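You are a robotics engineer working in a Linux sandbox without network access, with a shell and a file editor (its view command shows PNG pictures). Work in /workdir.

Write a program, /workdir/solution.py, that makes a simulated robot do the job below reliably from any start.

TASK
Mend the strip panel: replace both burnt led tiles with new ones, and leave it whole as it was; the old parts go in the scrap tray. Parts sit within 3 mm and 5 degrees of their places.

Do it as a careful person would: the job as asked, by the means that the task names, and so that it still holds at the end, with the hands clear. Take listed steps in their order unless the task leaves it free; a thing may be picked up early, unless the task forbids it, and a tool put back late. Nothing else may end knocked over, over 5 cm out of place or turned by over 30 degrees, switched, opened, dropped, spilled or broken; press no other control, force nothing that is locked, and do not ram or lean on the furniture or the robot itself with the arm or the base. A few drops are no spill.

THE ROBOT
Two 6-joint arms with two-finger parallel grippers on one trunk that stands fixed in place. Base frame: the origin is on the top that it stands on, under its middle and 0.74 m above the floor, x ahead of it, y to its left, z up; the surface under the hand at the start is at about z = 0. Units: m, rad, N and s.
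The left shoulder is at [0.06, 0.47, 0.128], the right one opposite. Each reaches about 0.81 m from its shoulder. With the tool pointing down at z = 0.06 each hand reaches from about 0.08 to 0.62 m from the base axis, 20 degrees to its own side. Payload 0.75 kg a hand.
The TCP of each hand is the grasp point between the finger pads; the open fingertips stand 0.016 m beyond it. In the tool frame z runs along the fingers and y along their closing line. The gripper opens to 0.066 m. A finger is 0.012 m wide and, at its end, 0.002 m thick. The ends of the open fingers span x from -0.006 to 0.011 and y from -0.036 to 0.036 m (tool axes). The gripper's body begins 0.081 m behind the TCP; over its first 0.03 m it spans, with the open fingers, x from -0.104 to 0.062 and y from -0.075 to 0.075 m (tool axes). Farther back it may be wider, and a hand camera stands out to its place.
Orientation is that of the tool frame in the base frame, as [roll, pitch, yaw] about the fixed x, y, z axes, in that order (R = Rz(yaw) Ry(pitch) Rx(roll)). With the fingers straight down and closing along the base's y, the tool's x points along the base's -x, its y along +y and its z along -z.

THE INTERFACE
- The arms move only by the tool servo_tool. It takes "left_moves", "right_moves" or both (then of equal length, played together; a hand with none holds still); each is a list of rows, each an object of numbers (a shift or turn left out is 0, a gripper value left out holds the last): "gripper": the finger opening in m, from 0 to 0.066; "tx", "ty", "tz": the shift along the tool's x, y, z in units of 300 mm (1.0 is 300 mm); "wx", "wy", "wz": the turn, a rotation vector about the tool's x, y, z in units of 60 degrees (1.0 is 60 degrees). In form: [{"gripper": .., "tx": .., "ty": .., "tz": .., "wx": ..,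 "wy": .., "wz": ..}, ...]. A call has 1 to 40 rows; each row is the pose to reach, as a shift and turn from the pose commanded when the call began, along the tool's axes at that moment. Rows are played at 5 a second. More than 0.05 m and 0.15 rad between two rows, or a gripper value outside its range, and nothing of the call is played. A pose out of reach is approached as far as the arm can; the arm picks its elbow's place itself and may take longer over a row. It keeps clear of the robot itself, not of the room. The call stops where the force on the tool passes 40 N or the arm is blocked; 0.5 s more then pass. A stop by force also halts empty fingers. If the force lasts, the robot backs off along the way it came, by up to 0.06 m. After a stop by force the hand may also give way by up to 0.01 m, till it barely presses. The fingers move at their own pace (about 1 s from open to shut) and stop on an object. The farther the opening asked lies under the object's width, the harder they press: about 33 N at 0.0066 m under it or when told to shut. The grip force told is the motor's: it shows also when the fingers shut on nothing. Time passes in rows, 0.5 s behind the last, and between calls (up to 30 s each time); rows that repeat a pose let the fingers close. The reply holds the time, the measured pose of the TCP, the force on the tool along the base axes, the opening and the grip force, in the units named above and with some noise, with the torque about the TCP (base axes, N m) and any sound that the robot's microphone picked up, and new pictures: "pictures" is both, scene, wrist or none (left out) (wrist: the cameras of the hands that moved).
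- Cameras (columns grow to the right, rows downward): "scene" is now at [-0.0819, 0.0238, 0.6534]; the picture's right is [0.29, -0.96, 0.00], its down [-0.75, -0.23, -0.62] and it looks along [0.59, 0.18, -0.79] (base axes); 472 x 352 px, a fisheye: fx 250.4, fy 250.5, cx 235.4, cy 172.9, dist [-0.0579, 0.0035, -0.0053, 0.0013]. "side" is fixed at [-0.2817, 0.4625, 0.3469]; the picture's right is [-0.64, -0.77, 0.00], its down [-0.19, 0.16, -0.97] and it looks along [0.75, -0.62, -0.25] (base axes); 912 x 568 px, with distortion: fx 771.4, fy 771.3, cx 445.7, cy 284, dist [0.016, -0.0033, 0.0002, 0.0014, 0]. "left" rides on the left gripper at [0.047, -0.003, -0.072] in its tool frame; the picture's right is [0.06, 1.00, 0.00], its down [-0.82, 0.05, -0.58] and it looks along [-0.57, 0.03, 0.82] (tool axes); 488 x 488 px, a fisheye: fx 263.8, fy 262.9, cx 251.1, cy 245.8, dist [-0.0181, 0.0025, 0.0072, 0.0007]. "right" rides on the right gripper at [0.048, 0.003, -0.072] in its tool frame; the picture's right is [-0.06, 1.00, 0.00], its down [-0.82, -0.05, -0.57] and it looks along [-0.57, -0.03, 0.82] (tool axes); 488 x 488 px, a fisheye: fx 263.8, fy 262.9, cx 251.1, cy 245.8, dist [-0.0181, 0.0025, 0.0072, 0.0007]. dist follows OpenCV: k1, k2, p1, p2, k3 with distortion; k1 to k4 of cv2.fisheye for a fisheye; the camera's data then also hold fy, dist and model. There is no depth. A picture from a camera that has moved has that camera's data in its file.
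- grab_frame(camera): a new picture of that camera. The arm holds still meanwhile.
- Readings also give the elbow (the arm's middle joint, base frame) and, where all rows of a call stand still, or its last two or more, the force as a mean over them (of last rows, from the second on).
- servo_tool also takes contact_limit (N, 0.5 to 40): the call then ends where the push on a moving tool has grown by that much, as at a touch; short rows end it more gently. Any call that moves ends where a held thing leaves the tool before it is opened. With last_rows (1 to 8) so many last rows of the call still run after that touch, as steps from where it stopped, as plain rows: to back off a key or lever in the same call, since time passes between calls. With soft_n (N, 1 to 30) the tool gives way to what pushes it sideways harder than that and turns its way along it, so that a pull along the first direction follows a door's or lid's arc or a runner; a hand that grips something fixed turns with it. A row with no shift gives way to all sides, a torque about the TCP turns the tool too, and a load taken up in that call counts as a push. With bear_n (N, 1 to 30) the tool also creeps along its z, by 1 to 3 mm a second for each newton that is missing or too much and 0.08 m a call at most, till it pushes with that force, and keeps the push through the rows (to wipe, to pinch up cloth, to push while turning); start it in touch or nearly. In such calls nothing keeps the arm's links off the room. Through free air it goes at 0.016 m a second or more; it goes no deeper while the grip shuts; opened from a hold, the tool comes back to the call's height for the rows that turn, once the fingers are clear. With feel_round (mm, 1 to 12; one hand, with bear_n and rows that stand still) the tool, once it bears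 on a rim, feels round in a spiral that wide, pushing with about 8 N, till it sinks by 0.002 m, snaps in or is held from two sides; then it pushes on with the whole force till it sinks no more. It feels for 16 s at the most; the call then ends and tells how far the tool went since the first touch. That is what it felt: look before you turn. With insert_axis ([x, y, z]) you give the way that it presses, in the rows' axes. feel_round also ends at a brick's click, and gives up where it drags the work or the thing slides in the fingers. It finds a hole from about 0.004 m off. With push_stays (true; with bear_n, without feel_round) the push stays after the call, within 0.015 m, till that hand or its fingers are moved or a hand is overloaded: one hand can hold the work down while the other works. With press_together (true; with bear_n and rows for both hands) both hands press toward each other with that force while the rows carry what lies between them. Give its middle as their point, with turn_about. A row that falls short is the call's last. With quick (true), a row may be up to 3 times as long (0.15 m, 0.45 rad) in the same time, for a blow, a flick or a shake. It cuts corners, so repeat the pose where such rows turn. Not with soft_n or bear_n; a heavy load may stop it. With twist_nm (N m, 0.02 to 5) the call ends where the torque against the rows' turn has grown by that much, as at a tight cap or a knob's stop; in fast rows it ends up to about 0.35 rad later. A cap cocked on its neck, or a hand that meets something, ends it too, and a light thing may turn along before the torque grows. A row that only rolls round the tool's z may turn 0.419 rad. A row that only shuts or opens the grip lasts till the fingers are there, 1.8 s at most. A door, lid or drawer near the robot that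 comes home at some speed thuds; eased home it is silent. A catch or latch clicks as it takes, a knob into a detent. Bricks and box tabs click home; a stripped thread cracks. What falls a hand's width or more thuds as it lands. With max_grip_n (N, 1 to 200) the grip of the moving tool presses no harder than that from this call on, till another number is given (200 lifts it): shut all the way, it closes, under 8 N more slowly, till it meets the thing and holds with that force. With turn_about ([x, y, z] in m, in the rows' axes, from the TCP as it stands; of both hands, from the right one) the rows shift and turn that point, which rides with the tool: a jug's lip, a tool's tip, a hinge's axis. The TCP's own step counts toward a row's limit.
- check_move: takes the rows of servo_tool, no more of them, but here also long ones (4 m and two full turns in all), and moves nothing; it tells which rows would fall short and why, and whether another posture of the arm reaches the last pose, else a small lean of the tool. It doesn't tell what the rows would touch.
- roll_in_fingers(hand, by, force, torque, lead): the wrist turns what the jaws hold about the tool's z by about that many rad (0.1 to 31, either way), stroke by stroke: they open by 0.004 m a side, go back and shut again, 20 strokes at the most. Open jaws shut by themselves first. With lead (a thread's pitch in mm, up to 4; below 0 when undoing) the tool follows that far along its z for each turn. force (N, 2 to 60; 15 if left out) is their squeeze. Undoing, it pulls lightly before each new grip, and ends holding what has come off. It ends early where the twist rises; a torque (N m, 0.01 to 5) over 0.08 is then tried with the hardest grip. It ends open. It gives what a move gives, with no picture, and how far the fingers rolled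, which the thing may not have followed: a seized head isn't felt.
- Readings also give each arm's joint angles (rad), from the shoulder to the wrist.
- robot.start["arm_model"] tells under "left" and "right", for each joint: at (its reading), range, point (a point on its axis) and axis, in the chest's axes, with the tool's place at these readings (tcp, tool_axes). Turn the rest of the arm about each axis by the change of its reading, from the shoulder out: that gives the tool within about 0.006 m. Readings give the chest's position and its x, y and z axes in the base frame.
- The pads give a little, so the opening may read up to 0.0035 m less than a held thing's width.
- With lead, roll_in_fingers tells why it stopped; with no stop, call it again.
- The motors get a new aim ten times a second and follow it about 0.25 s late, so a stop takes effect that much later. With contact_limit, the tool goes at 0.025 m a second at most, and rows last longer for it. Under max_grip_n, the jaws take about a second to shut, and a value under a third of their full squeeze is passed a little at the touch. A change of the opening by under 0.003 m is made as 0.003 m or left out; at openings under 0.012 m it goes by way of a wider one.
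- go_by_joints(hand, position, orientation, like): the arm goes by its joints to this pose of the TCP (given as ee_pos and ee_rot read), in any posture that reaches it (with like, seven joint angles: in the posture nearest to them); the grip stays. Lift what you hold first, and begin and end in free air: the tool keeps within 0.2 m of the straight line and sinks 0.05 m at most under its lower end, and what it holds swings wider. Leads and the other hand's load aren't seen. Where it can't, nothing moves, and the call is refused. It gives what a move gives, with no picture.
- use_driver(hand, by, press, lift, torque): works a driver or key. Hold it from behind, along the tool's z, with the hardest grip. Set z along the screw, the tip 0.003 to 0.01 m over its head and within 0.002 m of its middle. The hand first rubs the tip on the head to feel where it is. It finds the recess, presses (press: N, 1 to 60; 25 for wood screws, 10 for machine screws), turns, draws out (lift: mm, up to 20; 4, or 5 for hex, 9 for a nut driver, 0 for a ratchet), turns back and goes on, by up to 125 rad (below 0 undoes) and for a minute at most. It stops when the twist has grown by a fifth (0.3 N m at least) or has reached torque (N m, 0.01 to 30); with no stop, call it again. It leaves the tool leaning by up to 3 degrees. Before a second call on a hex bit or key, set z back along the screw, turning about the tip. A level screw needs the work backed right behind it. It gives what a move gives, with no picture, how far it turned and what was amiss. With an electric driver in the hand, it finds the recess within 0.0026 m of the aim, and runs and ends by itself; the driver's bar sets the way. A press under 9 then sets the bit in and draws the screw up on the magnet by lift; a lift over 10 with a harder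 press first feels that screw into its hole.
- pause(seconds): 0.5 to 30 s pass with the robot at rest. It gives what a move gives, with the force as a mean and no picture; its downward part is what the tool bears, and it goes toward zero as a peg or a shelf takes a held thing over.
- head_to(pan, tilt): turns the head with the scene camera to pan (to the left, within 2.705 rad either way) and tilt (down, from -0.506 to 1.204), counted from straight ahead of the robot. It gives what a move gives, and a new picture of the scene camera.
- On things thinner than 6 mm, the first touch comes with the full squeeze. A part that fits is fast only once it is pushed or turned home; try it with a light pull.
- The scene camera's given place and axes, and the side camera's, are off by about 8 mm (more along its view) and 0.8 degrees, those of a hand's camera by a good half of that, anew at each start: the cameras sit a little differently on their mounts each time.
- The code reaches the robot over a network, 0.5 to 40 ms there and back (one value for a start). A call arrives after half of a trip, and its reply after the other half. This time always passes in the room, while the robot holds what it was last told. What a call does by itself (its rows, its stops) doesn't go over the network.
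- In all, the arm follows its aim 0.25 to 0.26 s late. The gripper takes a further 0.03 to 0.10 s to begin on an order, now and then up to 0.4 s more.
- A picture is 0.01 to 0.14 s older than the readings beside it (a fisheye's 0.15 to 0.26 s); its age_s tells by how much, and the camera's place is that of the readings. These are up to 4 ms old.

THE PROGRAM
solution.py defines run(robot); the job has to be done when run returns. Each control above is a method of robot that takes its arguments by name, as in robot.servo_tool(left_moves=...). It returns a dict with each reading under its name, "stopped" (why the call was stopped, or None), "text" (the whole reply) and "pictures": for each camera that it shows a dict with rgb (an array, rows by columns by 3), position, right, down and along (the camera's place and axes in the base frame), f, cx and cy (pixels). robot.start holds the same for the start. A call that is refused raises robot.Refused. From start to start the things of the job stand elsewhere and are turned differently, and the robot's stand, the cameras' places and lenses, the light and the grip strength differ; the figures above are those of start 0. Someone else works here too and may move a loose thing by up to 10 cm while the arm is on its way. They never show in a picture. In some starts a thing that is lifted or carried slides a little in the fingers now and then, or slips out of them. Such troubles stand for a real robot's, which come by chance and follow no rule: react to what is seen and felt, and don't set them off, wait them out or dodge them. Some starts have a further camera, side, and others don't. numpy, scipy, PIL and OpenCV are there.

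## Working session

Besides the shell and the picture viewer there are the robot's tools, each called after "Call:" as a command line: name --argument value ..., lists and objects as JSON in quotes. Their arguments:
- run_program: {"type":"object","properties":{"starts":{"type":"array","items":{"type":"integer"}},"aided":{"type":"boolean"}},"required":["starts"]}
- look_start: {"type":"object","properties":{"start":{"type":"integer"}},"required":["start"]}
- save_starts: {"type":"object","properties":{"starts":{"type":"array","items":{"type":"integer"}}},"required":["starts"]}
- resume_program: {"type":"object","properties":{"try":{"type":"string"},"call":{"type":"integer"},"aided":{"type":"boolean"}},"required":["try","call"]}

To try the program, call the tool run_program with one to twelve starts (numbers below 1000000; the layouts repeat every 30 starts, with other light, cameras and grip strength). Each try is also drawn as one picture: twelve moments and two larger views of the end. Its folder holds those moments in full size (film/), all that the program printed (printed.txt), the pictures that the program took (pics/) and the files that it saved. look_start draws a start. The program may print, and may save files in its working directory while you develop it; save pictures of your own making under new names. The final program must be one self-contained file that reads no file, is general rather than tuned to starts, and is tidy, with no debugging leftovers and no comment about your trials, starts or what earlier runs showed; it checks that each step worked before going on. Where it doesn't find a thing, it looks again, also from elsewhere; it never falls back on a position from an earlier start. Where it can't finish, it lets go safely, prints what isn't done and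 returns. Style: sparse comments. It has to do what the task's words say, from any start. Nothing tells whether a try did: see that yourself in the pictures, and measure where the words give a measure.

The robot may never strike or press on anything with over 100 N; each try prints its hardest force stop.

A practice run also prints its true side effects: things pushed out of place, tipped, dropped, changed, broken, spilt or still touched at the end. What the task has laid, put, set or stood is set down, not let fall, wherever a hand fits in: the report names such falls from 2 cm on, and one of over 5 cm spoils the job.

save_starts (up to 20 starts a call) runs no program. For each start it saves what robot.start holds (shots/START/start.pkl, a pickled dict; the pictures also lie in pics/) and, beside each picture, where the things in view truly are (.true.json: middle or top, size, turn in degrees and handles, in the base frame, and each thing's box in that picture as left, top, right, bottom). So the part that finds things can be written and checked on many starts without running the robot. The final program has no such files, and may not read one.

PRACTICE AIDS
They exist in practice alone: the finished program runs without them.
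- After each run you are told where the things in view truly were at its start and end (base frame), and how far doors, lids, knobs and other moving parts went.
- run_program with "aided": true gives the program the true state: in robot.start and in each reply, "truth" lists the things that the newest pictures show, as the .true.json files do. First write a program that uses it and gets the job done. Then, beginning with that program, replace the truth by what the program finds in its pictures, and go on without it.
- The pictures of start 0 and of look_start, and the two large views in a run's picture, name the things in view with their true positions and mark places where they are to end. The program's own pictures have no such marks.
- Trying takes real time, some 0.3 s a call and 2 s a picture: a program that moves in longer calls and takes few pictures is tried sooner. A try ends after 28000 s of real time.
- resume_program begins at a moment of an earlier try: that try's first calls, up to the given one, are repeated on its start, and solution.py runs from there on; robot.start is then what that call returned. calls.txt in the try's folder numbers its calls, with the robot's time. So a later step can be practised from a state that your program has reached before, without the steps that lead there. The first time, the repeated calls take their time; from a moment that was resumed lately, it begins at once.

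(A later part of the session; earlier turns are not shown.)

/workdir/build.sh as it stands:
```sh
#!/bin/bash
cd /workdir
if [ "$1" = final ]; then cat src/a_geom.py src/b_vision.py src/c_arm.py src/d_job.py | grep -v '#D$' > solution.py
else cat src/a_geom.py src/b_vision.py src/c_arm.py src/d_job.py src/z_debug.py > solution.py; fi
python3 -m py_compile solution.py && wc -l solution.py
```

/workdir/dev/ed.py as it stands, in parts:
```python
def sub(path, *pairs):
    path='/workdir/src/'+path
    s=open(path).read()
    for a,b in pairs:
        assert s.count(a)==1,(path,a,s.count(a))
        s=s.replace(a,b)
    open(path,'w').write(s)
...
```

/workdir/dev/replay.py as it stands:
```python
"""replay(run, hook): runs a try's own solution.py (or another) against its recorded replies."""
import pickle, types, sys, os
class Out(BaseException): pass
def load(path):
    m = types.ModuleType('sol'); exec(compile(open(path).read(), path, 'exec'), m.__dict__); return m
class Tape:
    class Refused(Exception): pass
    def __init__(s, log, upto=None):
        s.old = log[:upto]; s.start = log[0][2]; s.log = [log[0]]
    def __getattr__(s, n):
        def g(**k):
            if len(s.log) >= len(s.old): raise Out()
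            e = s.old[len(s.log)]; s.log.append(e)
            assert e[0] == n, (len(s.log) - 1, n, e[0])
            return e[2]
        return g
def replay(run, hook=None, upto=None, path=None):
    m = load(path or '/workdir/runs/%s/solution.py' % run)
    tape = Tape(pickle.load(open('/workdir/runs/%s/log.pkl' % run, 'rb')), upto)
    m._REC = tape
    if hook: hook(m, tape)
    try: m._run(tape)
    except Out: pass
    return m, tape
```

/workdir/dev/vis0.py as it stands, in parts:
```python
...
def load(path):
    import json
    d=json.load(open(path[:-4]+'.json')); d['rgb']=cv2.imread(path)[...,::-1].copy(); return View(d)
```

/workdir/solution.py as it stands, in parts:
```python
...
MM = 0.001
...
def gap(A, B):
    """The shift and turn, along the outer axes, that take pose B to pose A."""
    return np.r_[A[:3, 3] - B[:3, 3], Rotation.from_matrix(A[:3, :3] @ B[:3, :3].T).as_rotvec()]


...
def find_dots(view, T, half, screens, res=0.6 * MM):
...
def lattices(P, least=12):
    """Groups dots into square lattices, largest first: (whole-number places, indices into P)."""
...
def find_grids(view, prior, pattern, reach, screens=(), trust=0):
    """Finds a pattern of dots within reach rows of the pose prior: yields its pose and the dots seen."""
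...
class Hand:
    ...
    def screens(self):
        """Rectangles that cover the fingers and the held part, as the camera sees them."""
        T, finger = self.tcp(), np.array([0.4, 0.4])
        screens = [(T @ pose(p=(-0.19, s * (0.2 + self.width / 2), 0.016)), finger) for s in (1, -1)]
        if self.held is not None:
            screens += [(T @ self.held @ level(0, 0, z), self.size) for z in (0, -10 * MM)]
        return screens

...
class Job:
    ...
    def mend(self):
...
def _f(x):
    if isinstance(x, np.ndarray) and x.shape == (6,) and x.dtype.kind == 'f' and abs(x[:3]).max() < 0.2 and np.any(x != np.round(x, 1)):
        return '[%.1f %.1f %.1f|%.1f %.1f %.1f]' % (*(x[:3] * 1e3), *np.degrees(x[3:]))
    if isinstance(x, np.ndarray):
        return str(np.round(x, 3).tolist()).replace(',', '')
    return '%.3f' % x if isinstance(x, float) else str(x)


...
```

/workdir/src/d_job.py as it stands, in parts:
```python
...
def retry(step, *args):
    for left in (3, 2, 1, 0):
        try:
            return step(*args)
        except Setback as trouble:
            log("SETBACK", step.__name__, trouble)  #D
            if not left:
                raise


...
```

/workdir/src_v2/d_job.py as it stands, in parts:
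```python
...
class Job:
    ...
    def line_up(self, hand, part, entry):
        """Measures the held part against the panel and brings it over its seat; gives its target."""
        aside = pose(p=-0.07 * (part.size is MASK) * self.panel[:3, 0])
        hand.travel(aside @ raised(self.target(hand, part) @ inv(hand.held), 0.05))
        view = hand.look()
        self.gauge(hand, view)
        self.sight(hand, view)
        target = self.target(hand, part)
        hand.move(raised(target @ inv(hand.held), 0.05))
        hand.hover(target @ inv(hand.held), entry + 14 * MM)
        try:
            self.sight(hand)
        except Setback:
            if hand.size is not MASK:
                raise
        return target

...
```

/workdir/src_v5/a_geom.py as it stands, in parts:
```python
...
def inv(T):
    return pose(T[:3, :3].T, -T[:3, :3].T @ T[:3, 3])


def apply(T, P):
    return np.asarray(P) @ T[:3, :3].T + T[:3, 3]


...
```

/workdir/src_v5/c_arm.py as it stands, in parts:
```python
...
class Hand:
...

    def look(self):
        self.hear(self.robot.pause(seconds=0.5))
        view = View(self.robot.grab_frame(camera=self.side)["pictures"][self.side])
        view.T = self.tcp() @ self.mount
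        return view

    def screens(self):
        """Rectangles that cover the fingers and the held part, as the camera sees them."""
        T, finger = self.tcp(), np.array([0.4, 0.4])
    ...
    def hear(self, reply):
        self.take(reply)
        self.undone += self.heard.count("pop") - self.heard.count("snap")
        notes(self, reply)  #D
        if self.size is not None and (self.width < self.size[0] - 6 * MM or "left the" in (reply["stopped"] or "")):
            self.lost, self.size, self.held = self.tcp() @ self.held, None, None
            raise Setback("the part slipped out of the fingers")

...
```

View /workdir/tmp/a.png

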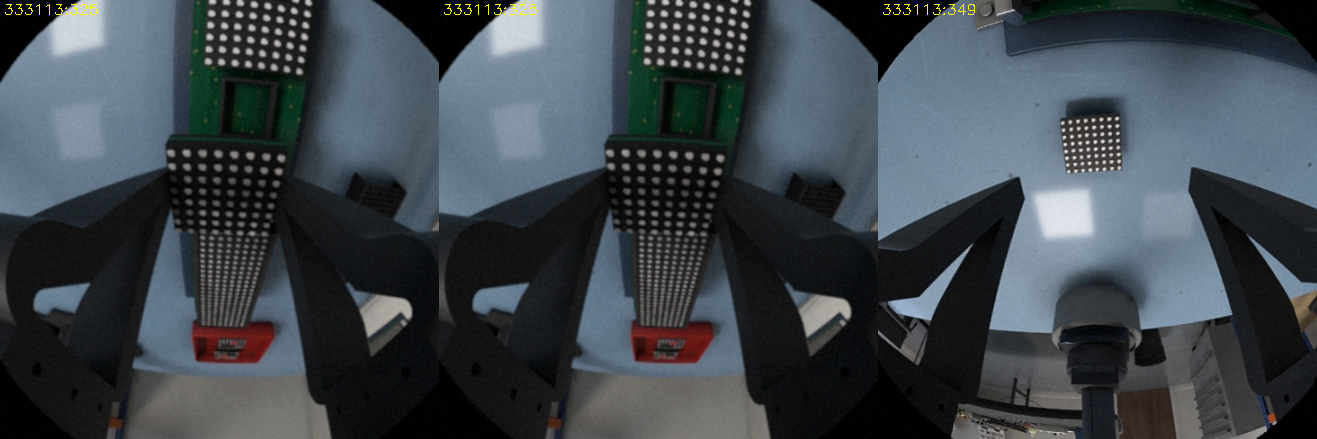

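```bash
cd /workdir && cat tmp/rp.py; cat > tmp/why.py <<'E'
import sys,pickle,numpy as np
sys.path.insert(0,'/workdir')
import solution as S
L=pickle.load(open('runs/027_start333113/log.pkl','rb'))
class R:
    start=L[0][2]; Refused=KeyError; i=0
    log=[0]
    def __getattr__(s,n):
        def g(**k):
            R.i+=1; R.log.append(0); assert L[R.i][0]==n; return L[R.i][2]
        return g
S._REC=R()
o=S.Job.sight
def sight(self,hand,view=None,reach=1):
    if R.i==325:
        pattern=np.tile(np.repeat(self.filled,8),(8,1))
        P=S.find_dots(view,self.panel,(np.array(pattern.shape)+2*reach)/2*S.PITCH+0.5*S.PITCH,hand.screens())
        print('dots',len(P),[len(i) for _,i in S.lattices(P[:,:2])])
        for r in (1,2,3):
          for T,seen in S.find_grids(view,self.panel,pattern,r,hand.screens(),60): print(r,S._f(S.gap(T,self.panel)),seen.reshape(8,6,8).sum((0,2)))
        sys.exit()
    return o(self,hand,view,reach)
S.Job.sight=sight
S.Job(R()).mend()
E
python3 tmp/why.py
```

```text
import sys,glob,os; sys.path.insert(0,'/workdir/dev')
import replay as R, numpy as np, pickle
for d in sys.argv[1:]:
    worst=[0]
    class T2(R.Tape):
        def __getattr__(s,n):
            f=R.Tape.__getattr__(s,n) if False else None
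            def g(**k):
                if len(s.log)>=len(s.old): raise R.Out()
                e=s.old[len(s.log)]; s.log.append(e)
                if e[0]!=n: print('diverged',len(s.log)); raise R.Out()
                for key in k:
                    if key.endswith('moves'):
                        if len(k[key])!=len(e[1][key]): print('rows',len(s.log)); raise R.Out()
                        worst[0]=max(worst[0],max(abs(a[x]-b[x]) for a,b in zip(k[key],e[1][key]) for x in a))
                return e[2]
            return g
    R.Tape=T2
    m,t=R.replay(d,path='/workdir/solution.py'); print(d,len(t.log),len(t.old),worst,m._LOG[-1])
    R.Tape=T2.__bases__[0]
dots 166 [97, 42]
1 [2.3 -7.2 14.0|-1.7 -0.7 -0.9] [26 56 34  0  0 32]
1 [2.7 -2.5 11.7|-0.2 -0.1 -0.7] [ 2 19  0  0  0 28]
2 [6.9 -12.1 14.2|-1.7 -0.7 -0.9] [22 56 41  0  0 48]
2 [7.3 -7.4 12.2|-0.4 -0.3 -0.7] [ 0 21  0  0  0 41]
3 [6.9 -12.1 14.2|-1.7 -0.7 -0.9] [21 56 41  0  0 48]
3 [7.2 -12.2 12.4|-0.5 -0.5 -0.7] [ 0 23  0  0  0 49]
```

```bash
cd /workdir && grep -E "sight left|bias|mount|STEP|SETBACK" runs/027_start333113/log.txt | cut -c1-130; python3 - <<'E'
import pickle,numpy as np
L=pickle.load(open('/workdir/runs/027_start333113/log.pkl','rb'))
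for n in (8,11,311,321,322,323,324,325,326,327,328):
    d=L[n][2]; print(n,L[n][0],d.get('left_ee_pos'),d.get('left_ee_rot'),d.get('left_joint angles'),d.get('left_ft_force'),d.get('stopped'))
E
```

```text
  8 mount [-5.9 1.5 4.9|-0.7 -0.1 0.0]
  8 sight left [-4.4 -19.7 17.6|-6.0 1.9 -3.4] [14 48 64 64 53 64]
 11 sight left [0.6 0.6 0.4|-0.2 -0.2 0.2] [5 16 64 64 53 64]
 11 bias [0.1 0.3 0.2 -5.1 3.7 3.6] [-12.0 -10.0 -1.0]
 17 mount [-6.8 -1.1 7.3|0.0 -0.1 -0.0]
 20 bias [-0.1 0.1 -0.1 1.0 -0.5 0.2] [-14.0 -1.0 1.0]
 20 STEP take off mask 1
 61 STEP scrap tile 1
106 STEP fit a new tile 1
159 STEP put back mask 1
209 STEP take off mask 2
251 STEP scrap tile 5
303 STEP fit a new tile 5
325 SETBACK fit the panel's LEDs are not in sight
405 SETBACK fit the plug is crosswise to its socket
472 STEP put back mask 2
8 grab_frame None None None None None
11 grab_frame None None None None None
311 grab_frame None None None None None
321 servo_tool [0.4679, 0.1272, 0.0266] [-3.04, 0.192, 2.767] [0.684, 0.59, 0.0, 1.4, 0.049, 0.937, 0.274] [-2.0, 1.0, 2.7] None
322 servo_tool [0.4634, 0.1308, 0.0473] [-3.051, 0.155, 2.764] [0.684, 0.567, 0.0, 1.363, 0.047, 1.038, 0.279] [-0.2, -0.7, -3.0] None
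323 servo_tool [0.3022, -0.101, 0.1187] [-3.131, 0.26, 1.492] [1.126, 1.007, 0.0, 0.314, 0.138, 1.599, -0.506] [-0.7, 1.0, 5.0] None
324 pause [0.3001, -0.0962, 0.1031] [-3.107, 0.219, 1.494] [1.126, 1.03, 0.0, 0.316, 0.138, 1.621, -0.506] [-2.3, 5.3, 0.0] None
325 grab_frame None None None None None
326 servo_tool [0.1978, -0.0288, 0.0739] [-3.11, 0.239, 1.543] [1.26, 0.48, 0.0, 1.428, 0.126, 1.023, -0.398] [-0.3, -0.5, 0.7] None
327 pause [0.1972, -0.0269, 0.0714] [-3.109, 0.232, 1.543] [1.26, 0.48, 0.0, 1.435, 0.126, 1.023, -0.398] [0.6, -1.4, 0.7] None
328 grab_frame None None None None None
```

```bash
cd /workdir && python3 - <<'E'
import pickle,glob,numpy as np
a=[];b=[]
for d in sorted(glob.glob('runs/027_start*')):
    L=pickle.load(open(d+'/log.pkl','rb'))
    for i in range(2,len(L)-2):
        if L[i][0]=='pause' and L[i+1][0]=='grab_frame':
            s=L[i+1][1]['camera']; k=s+'_ee_pos'
            if L[i-1][2].get(k) is None: continue
            m=np.linalg.norm(np.subtract(L[i][2][k],L[i-1][2][k]))*1e3
            pic=L[i+1][2]['pictures'][s]
            from scipy.spatial.transform import Rotation as R
            st=L[0][2]; off=R.from_euler('xyz',st[s+'_ee_rot']).inv().apply(np.subtract(st['pictures'][s]['position'],st[k]))
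            cam=np.array(L[i][2][k])+R.from_euler('xyz',L[i][2][s+'_ee_rot']).apply(off)
            after=np.linalg.norm(cam-pic['position'])*1e3
            a.append((m,after,d[14:],i))
a.sort(reverse=True)
print(len(a),np.percentile([x[0] for x in a],[50,75,90,97,99]).round(1),np.percentile([x[1] for x in a],[50,75,90,97,99]).round(2))
for x in a[:10]: print('%.1f %.2f %s %d'%x)
print()
for x in sorted(a,key=lambda x:-x[1])[:8]: print('%.1f %.2f %s %d'%x)
E
```

```text
516 [0.2 0.3 0.5 0.9 1.2] [1.27 1.49 1.76 1.99 2.13]
16.5 1.47 333113 324
6.1 1.15 897087 256
3.2 1.23 333113 327
1.7 1.24 573378 266
1.4 1.24 467840 303
1.3 0.99 411093 106
1.1 1.26 467840 25
1.0 1.27 897087 10
1.0 1.88 333113 281
1.0 0.19 698745 151

0.7 2.54 467840 182
0.1 2.50 333113 348
0.3 2.21 442 408
0.2 2.15 442 22
0.1 2.14 467840 179
0.2 2.13 442 270
0.3 2.12 442 223
0.8 2.10 442 156
```

```bash
cd /workdir && python3 - <<'E'
import sys; sys.path.insert(0,'dev')
from ed import sub
sub('c_arm.py',
('''    def look(self):
        self.hear(self.robot.pause(seconds=0.5))
''','''    def look(self):
        """A picture, taken once the arm has come to rest."""
        for _ in range(4):
            before = self.read
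            self.hear(self.robot.pause(seconds=0.5))
            if np.linalg.norm(gap(self.read, before)[:3]) < 2 * MM:
                break
'''))
sub('d_job.py',
('''        except Setback as trouble:
            log("SETBACK", step.__name__, trouble)  #D
''','''        except Setback:
            import sys; log("SETBACK", step.__name__, sys.exc_info()[1])  #D
'''))
E
./build.sh final && cat dev/lint.py | head -40; python3 dev/lint.py; grep -n -E "\blog\(|notes\(|#D|open\(|pickle|print\(|truth|traceback|import " solution.py; awk 'length>120' solution.py | wc -l; grep -n "#" solution.py; tail -32 solution.py
```

```text
1213 solution.py
import ast,re,collections
src=open('/workdir/solution.py').read(); t=ast.parse(src)
loads=collections.Counter()
for n in ast.walk(t):
    if isinstance(n,ast.Name) and isinstance(n.ctx,ast.Load): loads[n.id]+=1
    if isinstance(n,ast.Attribute) and isinstance(n.ctx,ast.Load): loads[n.attr]+=1
for n in ast.walk(t):
    if isinstance(n,(ast.FunctionDef,ast.ClassDef)) and not loads[n.name] and n.name not in('run','__init__'): print('unused def',n.name)
    if isinstance(n,ast.Attribute) and isinstance(n.ctx,ast.Store) and not loads[n.attr]: print('unused attr',n.attr)
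    if isinstance(n,(ast.Import,ast.ImportFrom)):
        for a in n.names:
            if not loads[a.asname or a.name]: print('unused import',a.name)
    if isinstance(n,ast.FunctionDef):
        l={x.id for x in ast.walk(n) if isinstance(x,ast.Name) and isinstance(x.ctx,ast.Load)}
        s={x.id for x in ast.walk(n) if isinstance(x,ast.Name) and isinstance(x.ctx,ast.Store)}|{a.arg for a in n.args.args}
        if s-l-{'_','self'}: print('unused local',n.name,s-l-{'_','self'})
for n in t.body:
    if isinstance(n,ast.Assign):
        for x in ast.walk(n.targets[0]):
            if isinstance(x,ast.Name) and not loads[x.id]: print('unused const',x.id)
import builtins
defined={x.id for x in ast.walk(t) if isinstance(x,ast.Name) and isinstance(x.ctx,ast.Store)}|{x.name for x in ast.walk(t) if isinstance(x,(ast.FunctionDef,ast.ClassDef,ast.ExceptHandler))}|{x.arg for x in ast.walk(t) if isinstance(x,ast.arg)}|{a.asname or a.name for n in ast.walk(t) if isinstance(n,(ast.Import,ast.ImportFrom)) for a in n.names}|set(dir(builtins))
print('undefined',{x.id for x in ast.walk(t) if isinstance(x,ast.Name)}-defined)
undefined set()
2:import contextlib
3:import itertools
5:import cv2
6:import numpy as np
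7:from scipy.ndimage import distance_transform_edt, map_coordinates
8:from scipy.optimize import least_squares
9:from scipy.signal import correlate2d
10:from scipy.spatial import cKDTree
11:from scipy.spatial.transform import Rotation
267:    score = np.clip(np.log((at(px + 5 * normal) + 15) / (at(px - 5 * normal) + 15)), 0, 0.7).mean(1)
293:        shade = np.log(rgb / table)
297:        self.thing = self.dark | (shade[..., 0] - shade[..., 2] > max(0.5 * np.log(table[2] / table[0]), 0.1))
1212:        print(f"Stopped: {trouble}. Not done:", ", ".join(step[0] for step in job.todo) or "seat all parts")
0
16:# A part's frame lies in the middle of its LED plane, x across the panel and y along it.
502:        # Near its foot the arm folds its elbow back, out of sight.
964:                hand.held[1, 3] = wrap(hand.held[1, 3], PITCH)  # The fingers centre it.
972:        goal = raised(goal, max(0, 16 * MM - goal[2, 3]))  # The fingertips come down on the table first.
1082:            if np.linalg.norm(slid) > 2.5 * MM:  # The neighbours hold it in its true place.
            self.todo.append((f"put back mask {m + 1}", mask, self.fit, 0))
        while self.todo:
            _, self.part, finish, parts_off = self.todo[0]
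            self.handle(self.part, finish)
            self.todo.pop(0)
            if parts_off is not None:
                retry(self.tamp, self.part.seat, parts_off)
            if parts_off == 0:
                retry(self.survey)
        if self.unseated() > 0:
            raise Setback("a part that came loose was not heard to snap in again")

    def withdraw(self):
        """Sets down whatever is held and takes the hands away."""
            self.let_go(self.part)
        for hand in self.hands:
            with contextlib.suppress(Setback):
                if hand.held is not None:
                    hand.free = max(hand.force[2], 2)
                    hand.sink(raised(hand.tcp(), -0.2), 0)
                    hand.release()
                hand.park()


def run(robot):
    job = Job(robot)
    try:
        job.mend()
    except Exception as trouble:
        print(f"Stopped: {trouble}. Not done:", ", ".join(step[0] for step in job.todo) or "seat all parts")
        job.withdraw()
```

Call:
run_program --starts '[907,353889,536591,292,715720,521918,783,494085,911390,702266,680653,340319]'

```text
start 907: the program ran to its end; ended at 562 s after 540 calls; force stops 0; side effects: none; picture: runs/028_start907/film.png
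truly, at the start (base frame, m): led tile middle [0.31, 0.086, 0.044], turned -90.0 degrees; led tile middle [0.266, 0.286, 0.008], turned 163.0 degrees; led tile middle [0.31, 0.009, 0.044], turned -90.0 degrees; led tile middle [0.31, -0.029, 0.044], turned -90.0 degrees; led tile middle [0.31, -0.068, 0.044], turned -90.0 degrees; led tile middle [0.136, 0.161, 0.008], turned 133.0 degrees; louvred mask middle [0.31, 0.048, 0.046], turned -90.0 degrees; louvred mask middle [0.31, -0.068, 0.046], turned -90.0 degrees; burnt led tile middle [0.31, 0.048, 0.044], turned -90.0 degrees; burnt led tile middle [0.31, -0.106, 0.044], turned -90.0 degrees; scrap tray inside top [0.33, -0.285, 0.004], turned -90.0 degrees; scrap tray middle [0.33, -0.285, 0.013], turned -90.0 degrees; leaflet middle [0.581, -0.076, 0.133], turned -77.0 degrees; blue driver middle [0.36, 0.475, 0.01], turned -89.0 degrees; short green bar middle [0.265, 0.475, 0.009], turned -2.0 degrees
truly, at the end (base frame, m): led tile middle [0.31, 0.086, 0.044], turned -90.0 degrees; led tile middle [0.31, 0.048, 0.044], turned -90.0 degrees; led tile middle [0.31, 0.009, 0.044], turned -90.0 degrees; led tile middle [0.31, -0.029, 0.044], turned -90.0 degrees; led tile middle [0.31, -0.068, 0.044], turned -90.0 degrees; led tile middle [0.31, -0.106, 0.044], turned -90.0 degrees; louvred mask middle [0.31, 0.048, 0.046], turned -90.0 degrees; louvred mask middle [0.31, -0.068, 0.046], turned -90.0 degrees; burnt led tile middle [0.328, -0.326, 0.012], turned -90.0 degrees; burnt led tile middle [0.329, -0.269, 0.012], turned -90.0 degrees; scrap tray inside top [0.33, -0.285, 0.004], turned -90.0 degrees; blue driver middle [0.36, 0.475, 0.01], turned -89.0 degrees; long green bar middle [0.362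, 0.525, 0.009], turned -88.0 degrees; short green bar middle [0.265, 0.475, 0.009], turned -2.0 degrees; long green bar middle [0.265, 0.525, 0.009], turned -93.0 degrees; long green bar middle [0.362, 0.575, 0.009], turned -91.0 degrees

start 353889: the program ran to its end; ended at 633 s after 602 calls; force stops 0; side effects: none; picture: runs/028_start353889/film.png
truly, at the start (base frame, m): led tile middle [0.31, 0.086, 0.044], turned -90.0 degrees; led tile middle [0.391, 0.181, 0.008], turned -139.0 degrees; led tile middle [0.31, 0.009, 0.044], turned -90.0 degrees; led tile middle [0.31, -0.029, 0.044], turned -90.0 degrees; led tile middle [0.31, -0.068, 0.044], turned -90.0 degrees; led tile middle [0.475, 0.17, 0.008], turned 9.0 degrees; louvred mask middle [0.31, 0.048, 0.046], turned -90.0 degrees; louvred mask middle [0.31, -0.068, 0.046], turned -90.0 degrees; burnt led tile middle [0.31, 0.048, 0.044], turned -90.0 degrees; burnt led tile middle [0.31, -0.106, 0.044], turned -90.0 degrees; scrap tray inside top [0.33, -0.285, 0.004], turned -90.0 degrees; scrap tray middle [0.33, -0.285, 0.013], turned -90.0 degrees; leaflet middle [0.577, -0.125, 0.133], turned -81.0 degrees; blue driver middle [0.36, 0.475, 0.01], turned -89.0 degrees; short green bar middle [0.265, 0.475, 0.009], turned -2.0 degrees
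truly, at the end (base frame, m): led tile middle [0.31, 0.086, 0.044], turned -90.0 degrees; led tile middle [0.31, -0.106, 0.044], turned -90.0 degrees; led tile middle [0.31, 0.009, 0.044], turned -90.0 degrees; led tile middle [0.31, -0.029, 0.044], turned -90.0 degrees; led tile middle [0.31, -0.068, 0.044], turned -90.0 degrees; led tile middle [0.31, 0.048, 0.044], turned 90.0 degrees; louvred mask middle [0.31, 0.048, 0.046], turned -90.0 degrees; louvred mask middle [0.31, -0.068, 0.046], turned -90.0 degrees; burnt led tile middle [0.33, -0.318, 0.012], turned -90.0 degrees; burnt led tile middle [0.329, -0.258, 0.012], turned -90.0 degrees; scrap tray inside top [0.331, -0.285, 0.004], turned -90.0 degrees; blue driver middle [0.36, 0.475, 0.01], turned -89.0 degrees; short green bar middle [0.265, 0.475, 0.009], turned -2.0 degrees; long green bar middle [0.362, 0.525, 0.009], turned -88.0 degrees; long green bar middle [0.265, 0.525, 0.009], turned -93.0 degrees; long green bar middle [0.362, 0.575, 0.009], turned -91.0 degrees

start 536591: the program ran to its end; ended at 549 s after 523 calls; force stops 0; side effects: none; picture: runs/028_start536591/film.png
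truly, at the start (base frame, m): led tile middle [0.26, -0.014, 0.044], turned -90.0 degrees; led tile middle [0.101, -0.076, 0.008], turned 133.0 degrees; led tile middle [0.26, -0.091, 0.044], turned -90.0 degrees; led tile middle [0.26, -0.129, 0.044], turned -90.0 degrees; led tile middle [0.26, -0.168, 0.044], turned -90.0 degrees; led tile middle [0.397, -0.075, 0.008], turned -121.0 degrees; louvred mask middle [0.26, -0.052, 0.046], turned -90.0 degrees; louvred mask middle [0.26, -0.168, 0.046], turned -90.0 degrees; burnt led tile middle [0.26, -0.052, 0.044], turned -90.0 degrees; burnt led tile middle [0.26, -0.206, 0.044], turned -90.0 degrees; scrap tray inside top [0.28, -0.385, 0.004], turned -90.0 degrees; black visor middle [0.395, 0.485, 0.021], turned -88.0 degrees; long green bar middle [0.312, 0.475, 0.009], turned -91.0 degrees; scrap tray middle [0.28, -0.385, 0.013], turned -90.0 degrees; long green bar middle [0.312, 0.425, 0.009], turned -88.0 degrees; short green bar middle [0.312, 0.525, 0.009], turned 2.0 degrees
truly, at the end (base frame, m): led tile middle [0.26, -0.014, 0.044], turned -90.0 degrees; led tile middle [0.26, -0.206, 0.044], turned 90.0 degrees; led tile middle [0.26, -0.091, 0.044], turned -90.0 degrees; led tile middle [0.26, -0.129, 0.044], turned -90.0 degrees; led tile middle [0.26, -0.168, 0.044], turned -90.0 degrees; led tile middle [0.26, -0.052, 0.044], turned -90.0 degrees; louvred mask middle [0.26, -0.052, 0.046], turned -90.0 degrees; louvred mask middle [0.26, -0.168, 0.046], turned -90.0 degrees; burnt led tile middle [0.28, -0.418, 0.012], turned -89.0 degrees; burnt led tile middle [0.28, -0.359, 0.012], turned -90.0 degrees; scrap tray inside top [0.28, -0.385, 0.004], turned -90.0 degrees; long green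 bar middle [0.312, 0.475, 0.009], turned -91.0 degrees; long green bar middle [0.312, 0.425, 0.009], turned -88.0 degrees; black visor middle [0.395, 0.485, 0.021], turned -88.0 degrees; short green bar middle [0.312, 0.525, 0.009], turned 2.0 degrees; blue driver middle [0.31, 0.375, 0.01], turned -89.0 degrees

start 292: the program ran to its end; ended at 519 s after 485 calls; force stops 0; side effects: none; picture: runs/028_start292/film.png
truly, at the start (base frame, m): led tile middle [0.31, 0.086, 0.044], turned -90.0 degrees; led tile middle [0.217, 0.142, 0.008], turned 143.0 degrees; led tile middle [0.31, 0.009, 0.044], turned -90.0 degrees; led tile middle [0.31, -0.029, 0.044], turned -90.0 degrees; led tile middle [0.31, -0.068, 0.044], turned -90.0 degrees; led tile middle [0.41, 0.118, 0.008], turned -91.0 degrees; louvred mask middle [0.31, 0.048, 0.046], turned -90.0 degrees; louvred mask middle [0.31, -0.068, 0.046], turned -90.0 degrees; burnt led tile middle [0.31, 0.048, 0.044], turned -90.0 degrees; burnt led tile middle [0.31, -0.106, 0.044], turned -90.0 degrees; scrap tray inside top [0.33, -0.285, 0.004], turned -90.0 degrees; scrap tray middle [0.33, -0.285, 0.013], turned -90.0 degrees; leaflet middle [0.628, -0.085, 0.133], turned -86.0 degrees; blue driver middle [0.36, 0.475, 0.01], turned -89.0 degrees; short green bar middle [0.265, 0.475, 0.009], turned -2.0 degrees
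truly, at the end (base frame, m): led tile middle [0.31, 0.086, 0.044], turned -90.0 degrees; led tile middle [0.31, -0.106, 0.044], turned -90.0 degrees; led tile middle [0.31, 0.009, 0.044], turned -90.0 degrees; led tile middle [0.31, -0.029, 0.044], turned -90.0 degrees; led tile middle [0.31, -0.068, 0.044], turned -90.0 degrees; led tile middle [0.31, 0.048, 0.044], turned -90.0 degrees; louvred mask middle [0.31, 0.048, 0.046], turned -90.0 degrees; louvred mask middle [0.31, -0.068, 0.046], turned -90.0 degrees; burnt led tile middle [0.327, -0.316, 0.012], turned -90.0 degrees; burnt led tile middle [0.329, -0.258, 0.012], turned -90.0 degrees; scrap tray inside top [0.33, -0.285, 0.004], turned -90.0 degrees; blue driver middle [0.36, 0.475, 0.01], turned -89.0 degrees; long green bar middle [0.362, 0.525, 0.009], turned -88.0 degrees; short green bar middle [0.265, 0.475, 0.009], turned -2.0 degrees; long green bar middle [0.265, 0.525, 0.009], turned -94.0 degrees; long green bar middle [0.362, 0.575, 0.009], turned -91.0 degrees

start 715720: the program ran to its end; ended at 499 s after 476 calls; force stops 0; side effects: none; picture: runs/028_start715720/film.png
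truly, at the start (base frame, m): led tile middle [0.31, 0.036, 0.044], turned -90.0 degrees; led tile middle [0.227, 0.172, 0.008], turned 70.0 degrees; led tile middle [0.31, -0.041, 0.044], turned -90.0 degrees; led tile middle [0.31, -0.079, 0.044], turned -90.0 degrees; led tile middle [0.31, -0.118, 0.044], turned -90.0 degrees; led tile middle [0.22, 0.012, 0.008], turned -134.0 degrees; louvred mask middle [0.31, -0.002, 0.046], turned -90.0 degrees; louvred mask middle [0.31, -0.118, 0.046], turned -90.0 degrees; burnt led tile middle [0.31, -0.002, 0.044], turned -90.0 degrees; burnt led tile middle [0.31, -0.156, 0.044], turned -90.0 degrees; scrap tray inside top [0.33, -0.335, 0.004], turned -90.0 degrees; leaflet middle [0.515, 0.033, 0.133], turned -98.0 degrees; scrap tray middle [0.33, -0.335, 0.013], turned -90.0 degrees
truly, at the end (base frame, m): led tile middle [0.31, 0.036, 0.044], turned -90.0 degrees; led tile middle [0.31, -0.002, 0.044], turned 90.0 degrees; led tile middle [0.31, -0.041, 0.044], turned -90.0 degrees; led tile middle [0.31, -0.079, 0.044], turned -90.0 degrees; led tile middle [0.31, -0.118, 0.044], turned -90.0 degrees; led tile middle [0.31, -0.156, 0.044], turned -90.0 degrees; louvred mask middle [0.31, -0.002, 0.046], turned -90.0 degrees; louvred mask middle [0.31, -0.118, 0.046], turned -90.0 degrees; burnt led tile middle [0.327, -0.366, 0.012], turned -90.0 degrees; burnt led tile middle [0.328, -0.307, 0.012], turned -90.0 degrees; scrap tray inside top [0.33, -0.335, 0.004], turned -90.0 degrees; long green bar middle [0.362, 0.475, 0.009], turned -88.0 degrees; blue driver middle [0.36, 0.425, 0.01], turned -89.0 degrees; long green bar middle [0.265, 0.475, 0.009], turned -94.0 degrees; long green bar middle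 [0.362, 0.525, 0.009], turned -91.0 degrees; short green bar middle [0.265, 0.425, 0.009], turned -2.0 degrees

start 521918: the program ran to its end; ended at 433 s after 409 calls; force stops 0; side effects: none; picture: runs/028_start521918/film.png
truly, at the start (base frame, m): led tile middle [0.26, 0.036, 0.044], turned -90.0 degrees; led tile middle [0.361, 0.199, 0.008], turned 48.0 degrees; led tile middle [0.26, -0.041, 0.044], turned -90.0 degrees; led tile middle [0.26, -0.079, 0.044], turned -90.0 degrees; led tile middle [0.26, -0.118, 0.044], turned -90.0 degrees; led tile middle [0.114, -0.022, 0.008], turned 145.0 degrees; louvred mask middle [0.26, -0.002, 0.046], turned -90.0 degrees; louvred mask middle [0.26, -0.118, 0.046], turned -90.0 degrees; burnt led tile middle [0.26, -0.002, 0.044], turned -90.0 degrees; burnt led tile middle [0.26, -0.156, 0.044], turned -90.0 degrees; scrap tray inside top [0.28, -0.335, 0.004], turned -90.0 degrees; scrap tray middle [0.28, -0.335, 0.013], turned -90.0 degrees; leaflet middle [0.547, -0.106, 0.133], turned -87.0 degrees; blue driver middle [0.31, 0.425, 0.01], turned -89.0 degrees
truly, at the end (base frame, m): led tile middle [0.26, 0.036, 0.044], turned -90.0 degrees; led tile middle [0.26, -0.002, 0.044], turned 90.0 degrees; led tile middle [0.26, -0.041, 0.044], turned -90.0 degrees; led tile middle [0.26, -0.079, 0.044], turned -90.0 degrees; led tile middle [0.26, -0.118, 0.044], turned -90.0 degrees; led tile middle [0.26, -0.156, 0.044], turned -90.0 degrees; louvred mask middle [0.26, -0.002, 0.046], turned -90.0 degrees; louvred mask middle [0.26, -0.118, 0.046], turned -90.0 degrees; burnt led tile middle [0.278, -0.367, 0.012], turned -90.0 degrees; burnt led tile middle [0.282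, -0.306, 0.012], turned -90.0 degrees; scrap tray inside top [0.28, -0.335, 0.004], turned -90.0 degrees; long green bar middle [0.312, 0.475, 0.009], turned -88.0 degrees; blue driver middle [0.31, 0.425, 0.01], turned -89.0 degrees; long green bar middle [0.312, 0.525, 0.009], turned -91.0 degrees; black visor middle [0.395, 0.535, 0.021], turned -88.0 degrees; long green bar middle [0.215, 0.475, 0.009], turned -94.0 degrees

start 783: the program ran to its end; ended at 597 s after 530 calls; force stops 0; side effects: none; picture: runs/028_start783/film.png
truly, at the start (base frame, m): led tile middle [0.31, 0.036, 0.044], turned -90.0 degrees; led tile middle [0.392, 0.075, 0.008], turned -153.0 degrees; led tile middle [0.31, -0.041, 0.044], turned -90.0 degrees; led tile middle [0.31, -0.079, 0.044], turned -90.0 degrees; led tile middle [0.31, -0.118, 0.044], turned -90.0 degrees; led tile middle [0.152, 0.231, 0.008], turned -34.0 degrees; louvred mask middle [0.31, -0.002, 0.046], turned -90.0 degrees; louvred mask middle [0.31, -0.118, 0.046], turned -90.0 degrees; burnt led tile middle [0.31, -0.002, 0.044], turned -90.0 degrees; burnt led tile middle [0.31, -0.156, 0.044], turned -90.0 degrees; scrap tray inside top [0.33, -0.335, 0.004], turned -90.0 degrees; scrap tray middle [0.33, -0.335, 0.013], turned -90.0 degrees; leaflet middle [0.57, -0.061, 0.133], turned -89.0 degrees; blue driver middle [0.36, 0.425, 0.01], turned -89.0 degrees; short green bar middle [0.265, 0.425, 0.009], turned -2.0 degrees
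truly, at the end (base frame, m): led tile middle [0.31, 0.036, 0.044], turned -90.0 degrees; led tile middle [0.31, -0.002, 0.044], turned 90.0 degrees; led tile middle [0.31, -0.041, 0.044], turned -90.0 degrees; led tile middle [0.31, -0.079, 0.044], turned -90.0 degrees; led tile middle [0.31, -0.118, 0.044], turned -90.0 degrees; led tile middle [0.31, -0.156, 0.044], turned 90.0 degrees; louvred mask middle [0.31, -0.002, 0.046], turned -90.0 degrees; louvred mask middle [0.31, -0.118, 0.046], turned -90.0 degrees; burnt led tile middle [0.328, -0.368, 0.012], turned -90.0 degrees; burnt led tile middle [0.332, -0.307, 0.012], turned -90.0 degrees; scrap tray inside top [0.33, -0.335, 0.004], turned -90.0 degrees; long green bar middle [0.362, 0.475, 0.009], turned -88.0 degrees; blue driver middle [0.36, 0.425, 0.01], turned -89.0 degrees; long green bar middle [0.362, 0.525, 0.009], turned -91.0 degrees; long green bar middle [0.265, 0.475, 0.009], turned -93.0 degrees; short green bar middle [0.265, 0.425, 0.009], turned -2.0 degrees

start 494085: the program ran to its end; ended at 478 s after 454 calls; force stops 0; side effects: none; picture: runs/028_start494085/film.png
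truly, at the start (base frame, m): led tile middle [0.31, 0.086, 0.044], turned -90.0 degrees; led tile middle [0.38, 0.239, 0.008], turned -96.0 degrees; led tile middle [0.31, 0.009, 0.044], turned -90.0 degrees; led tile middle [0.31, -0.029, 0.044], turned -90.0 degrees; led tile middle [0.31, -0.068, 0.044], turned -90.0 degrees; led tile middle [0.386, 0.138, 0.008], turned 53.0 degrees; louvred mask middle [0.31, 0.048, 0.046], turned -90.0 degrees; louvred mask middle [0.31, -0.068, 0.046], turned -90.0 degrees; burnt led tile middle [0.31, 0.048, 0.044], turned -90.0 degrees; burnt led tile middle [0.31, -0.106, 0.044], turned -90.0 degrees; scrap tray inside top [0.33, -0.285, 0.004], turned -90.0 degrees; scrap tray middle [0.33, -0.285, 0.013], turned -90.0 degrees; leaflet middle [0.564, 0.081, 0.133], turned -98.0 degrees
truly, at the end (base frame, m): led tile middle [0.31, 0.086, 0.044], turned -90.0 degrees; led tile middle [0.31, -0.106, 0.044], turned -90.0 degrees; led tile middle [0.31, 0.009, 0.044], turned -90.0 degrees; led tile middle [0.31, -0.029, 0.044], turned -90.0 degrees; led tile middle [0.31, -0.068, 0.044], turned -90.0 degrees; led tile middle [0.31, 0.048, 0.044], turned -90.0 degrees; louvred mask middle [0.31, 0.048, 0.046], turned -90.0 degrees; louvred mask middle [0.31, -0.068, 0.046], turned -90.0 degrees; burnt led tile middle [0.327, -0.316, 0.012], turned -90.0 degrees; burnt led tile middle [0.33, -0.258, 0.012], turned -90.0 degrees; scrap tray inside top [0.33, -0.285, 0.004], turned -90.0 degrees; blue driver middle [0.36, 0.475, 0.01], turned -89.0 degrees; long green bar middle [0.362, 0.525, 0.009], turned -88.0 degrees; short green bar middle [0.265, 0.475, 0.009], turned -2.0 degrees; long green bar middle [0.362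, 0.575, 0.009], turned -91.0 degrees; long green bar middle [0.265, 0.525, 0.009], turned -93.0 degrees

start 911390: the program ran to its end; ended at 564 s after 535 calls; force stops 0; side effects: none; picture: runs/028_start911390/film.png
truly, at the start (base frame, m): led tile middle [0.26, 0.086, 0.044], turned -90.0 degrees; led tile middle [0.161, 0.063, 0.008], turned 176.0 degrees; led tile middle [0.26, 0.009, 0.044], turned -90.0 degrees; led tile middle [0.26, -0.029, 0.044], turned -90.0 degrees; led tile middle [0.26, -0.068, 0.044], turned -90.0 degrees; led tile middle [0.341, 0.148, 0.008], turned 96.0 degrees; louvred mask middle [0.26, 0.048, 0.046], turned -90.0 degrees; louvred mask middle [0.26, -0.068, 0.046], turned -90.0 degrees; burnt led tile middle [0.26, 0.048, 0.044], turned -90.0 degrees; burnt led tile middle [0.26, -0.106, 0.044], turned -90.0 degrees; scrap tray inside top [0.28, -0.285, 0.004], turned -90.0 degrees; scrap tray middle [0.28, -0.285, 0.013], turned -90.0 degrees; leaflet middle [0.527, 0.033, 0.133], turned -89.0 degrees; blue driver middle [0.31, 0.475, 0.01], turned -89.0 degrees; short green bar middle [0.215, 0.475, 0.009], turned -2.0 degrees
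truly, at the end (base frame, m): led tile middle [0.26, 0.086, 0.044], turned -90.0 degrees; led tile middle [0.26, -0.106, 0.044], turned -90.0 degrees; led tile middle [0.26, 0.009, 0.044], turned -90.0 degrees; led tile middle [0.26, -0.029, 0.044], turned -90.0 degrees; led tile middle [0.26, -0.068, 0.044], turned -90.0 degrees; led tile middle [0.26, 0.048, 0.044], turned 90.0 degrees; louvred mask middle [0.26, 0.048, 0.046], turned -90.0 degrees; louvred mask middle [0.26, -0.068, 0.046], turned -90.0 degrees; burnt led tile middle [0.279, -0.314, 0.012], turned 90.0 degrees; burnt led tile middle [0.28, -0.258, 0.012], turned -90.0 degrees; scrap tray inside top [0.28, -0.285, 0.004], turned -90.0 degrees; blue driver middle [0.31, 0.475, 0.01], turned -89.0 degrees; long green bar middle [0.312, 0.525, 0.009], turned -88.0 degrees; long green bar middle [0.312, 0.575, 0.009], turned -91.0 degrees; black visor middle [0.395, 0.585, 0.021], turned -88.0 degrees; short green bar middle [0.215, 0.475, 0.009], turned -2.0 degrees

start 702266: the program ran to its end; ended at 528 s after 496 calls; force stops 0; side effects: none; picture: runs/028_start702266/film.png
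truly, at the start (base frame, m): led tile middle [0.31, 0.086, 0.044], turned -90.0 degrees; led tile middle [0.097, 0.077, 0.008], turned 131.0 degrees; led tile middle [0.31, 0.009, 0.044], turned -90.0 degrees; led tile middle [0.31, -0.029, 0.044], turned -90.0 degrees; led tile middle [0.31, -0.068, 0.044], turned -90.0 degrees; led tile middle [0.466, -0.039, 0.008], turned -111.0 degrees; louvred mask middle [0.31, 0.048, 0.046], turned -90.0 degrees; louvred mask middle [0.31, -0.068, 0.046], turned -90.0 degrees; burnt led tile middle [0.31, 0.048, 0.044], turned -90.0 degrees; burnt led tile middle [0.31, -0.106, 0.044], turned -90.0 degrees; scrap tray inside top [0.33, -0.285, 0.004], turned -90.0 degrees; scrap tray middle [0.33, -0.285, 0.013], turned -90.0 degrees; leaflet middle [0.627, 0.106, 0.133], turned -88.0 degrees; blue driver middle [0.36, 0.475, 0.01], turned -89.0 degrees; short green bar middle [0.265, 0.475, 0.009], turned -2.0 degrees
truly, at the end (base frame, m): led tile middle [0.31, 0.086, 0.044], turned -90.0 degrees; led tile middle [0.31, -0.106, 0.044], turned -90.0 degrees; led tile middle [0.31, 0.009, 0.044], turned -90.0 degrees; led tile middle [0.31, -0.029, 0.044], turned -90.0 degrees; led tile middle [0.31, -0.068, 0.044], turned -90.0 degrees; led tile middle [0.31, 0.048, 0.044], turned 90.0 degrees; louvred mask middle [0.31, 0.048, 0.046], turned -90.0 degrees; louvred mask middle [0.31, -0.068, 0.046], turned -90.0 degrees; burnt led tile middle [0.329, -0.317, 0.012], turned -90.0 degrees; burnt led tile middle [0.329, -0.259, 0.012], turned -90.0 degrees; scrap tray inside top [0.33, -0.285, 0.004], turned -90.0 degrees; blue driver middle [0.36, 0.475, 0.01], turned -89.0 degrees; long green bar middle [0.362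, 0.525, 0.009], turned -88.0 degrees; short green bar middle [0.265, 0.475, 0.009], turned -2.0 degrees; long green bar middle [0.362, 0.575, 0.009], turned -91.0 degrees; long green bar middle [0.265, 0.525, 0.009], turned -94.0 degrees

start 680653: the program ran to its end; ended at 505 s after 469 calls; force stops 0; side effects: none; picture: runs/028_start680653/film.png
truly, at the start (base frame, m): led tile middle [0.26, 0.086, 0.044], turned -90.0 degrees; led tile middle [0.418, 0.165, 0.008], turned -168.0 degrees; led tile middle [0.26, 0.009, 0.044], turned -90.0 degrees; led tile middle [0.26, -0.029, 0.044], turned -90.0 degrees; led tile middle [0.26, -0.068, 0.044], turned -90.0 degrees; led tile middle [0.159, 0.029, 0.008], turned -34.0 degrees; louvred mask middle [0.26, 0.048, 0.046], turned -90.0 degrees; louvred mask middle [0.26, -0.068, 0.046], turned -90.0 degrees; burnt led tile middle [0.26, 0.048, 0.044], turned -90.0 degrees; burnt led tile middle [0.26, -0.106, 0.044], turned -90.0 degrees; scrap tray inside top [0.28, -0.285, 0.004], turned -90.0 degrees; leaflet middle [0.537, -0.106, 0.133], turned -100.0 degrees; scrap tray middle [0.28, -0.285, 0.013], turned -90.0 degrees; blue driver middle [0.31, 0.475, 0.01], turned -89.0 degrees
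truly, at the end (base frame, m): led tile middle [0.26, 0.086, 0.044], turned -90.0 degrees; led tile middle [0.26, 0.048, 0.044], turned 90.0 degrees; led tile middle [0.26, 0.009, 0.044], turned -90.0 degrees; led tile middle [0.26, -0.029, 0.044], turned -90.0 degrees; led tile middle [0.26, -0.068, 0.044], turned -90.0 degrees; led tile middle [0.26, -0.106, 0.044], turned 90.0 degrees; louvred mask middle [0.26, 0.048, 0.046], turned -90.0 degrees; louvred mask middle [0.26, -0.068, 0.046], turned -90.0 degrees; burnt led tile middle [0.278, -0.312, 0.012], turned -90.0 degrees; burnt led tile middle [0.278, -0.257, 0.012], turned -90.0 degrees; scrap tray inside top [0.28, -0.285, 0.004], turned -90.0 degrees; blue driver middle [0.31, 0.475, 0.01], turned -89.0 degrees; long green bar middle [0.312, 0.525, 0.009], turned -88.0 degrees; long green bar middle [0.312, 0.575, 0.009], turned -91.0 degrees; black visor middle [0.395, 0.585, 0.021], turned -88.0 degrees; short green bar middle [0.215, 0.475, 0.009], turned -2.0 degrees

start 340319: the program ran to its end; ended at 447 s after 424 calls; force stops 0; side effects: none; picture: runs/028_start340319/film.png
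truly, at the start (base frame, m): led tile middle [0.31, 0.086, 0.044], turned -90.0 degrees; led tile middle [0.237, 0.007, 0.008], turned 37.0 degrees; led tile middle [0.31, 0.009, 0.044], turned -90.0 degrees; led tile middle [0.31, -0.029, 0.044], turned -90.0 degrees; led tile middle [0.31, -0.068, 0.044], turned -90.0 degrees; led tile middle [0.4, 0.124, 0.008], turned -100.0 degrees; louvred mask middle [0.31, 0.048, 0.046], turned -90.0 degrees; louvred mask middle [0.31, -0.068, 0.046], turned -90.0 degrees; burnt led tile middle [0.31, 0.048, 0.044], turned -90.0 degrees; burnt led tile middle [0.31, -0.106, 0.044], turned -90.0 degrees; scrap tray inside top [0.33, -0.285, 0.004], turned -90.0 degrees; scrap tray middle [0.33, -0.285, 0.013], turned -90.0 degrees; leaflet middle [0.609, -0.112, 0.133], turned -95.0 degrees; blue driver middle [0.36, 0.475, 0.01], turned -89.0 degrees
truly, at the end (base frame, m): led tile middle [0.31, 0.086, 0.044], turned -90.0 degrees; led tile middle [0.31, -0.106, 0.044], turned -90.0 degrees; led tile middle [0.31, 0.009, 0.044], turned -90.0 degrees; led tile middle [0.31, -0.029, 0.044], turned -90.0 degrees; led tile middle [0.31, -0.068, 0.044], turned -90.0 degrees; led tile middle [0.31, 0.048, 0.044], turned 90.0 degrees; louvred mask middle [0.31, 0.048, 0.046], turned -90.0 degrees; louvred mask middle [0.31, -0.068, 0.046], turned -90.0 degrees; burnt led tile middle [0.329, -0.316, 0.012], turned -89.0 degrees; burnt led tile middle [0.329, -0.257, 0.012], turned -90.0 degrees; scrap tray inside top [0.331, -0.284, 0.004], turned -90.0 degrees; blue driver middle [0.36, 0.475, 0.01], turned -89.0 degrees; short green bar middle [0.265, 0.475, 0.009], turned -2.0 degrees; long green bar middle [0.362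, 0.525, 0.009], turned -88.0 degrees; long green bar middle [0.265, 0.525, 0.009], turned -94.0 degrees; long green bar middle [0.362, 0.575, 0.009], turned -91.0 degrees
```

```bash
cd /workdir; wc -c runs/028_start*/printed.txt | tail -13; head -5 runs/028_start907/calls.txt | cut -c1-200; grep -h -i -o -E "thud|slip[a-z]*|stopped|left the|pop|snap" runs/028_start*/calls.txt | sort | uniq -c; for d in runs/028_start*; do cmp -s $d/solution.py solution.py || echo differs $d; done; cp solution.py tmp/solution_final_028.py
```

```text
0 runs/028_start292/printed.txt
0 runs/028_start340319/printed.txt
0 runs/028_start353889/printed.txt
0 runs/028_start494085/printed.txt
0 runs/028_start521918/printed.txt
0 runs/028_start536591/printed.txt
0 runs/028_start680653/printed.txt
0 runs/028_start702266/printed.txt
0 runs/028_start715720/printed.txt
0 runs/028_start783/printed.txt
0 runs/028_start907/printed.txt
0 runs/028_start911390/printed.txt
0 total
1 2.8 s servo_tool
2 6.1 s servo_tool
3 7.4 s head_to
4 11.7 s pause
5 11.7 s grab_frame
```

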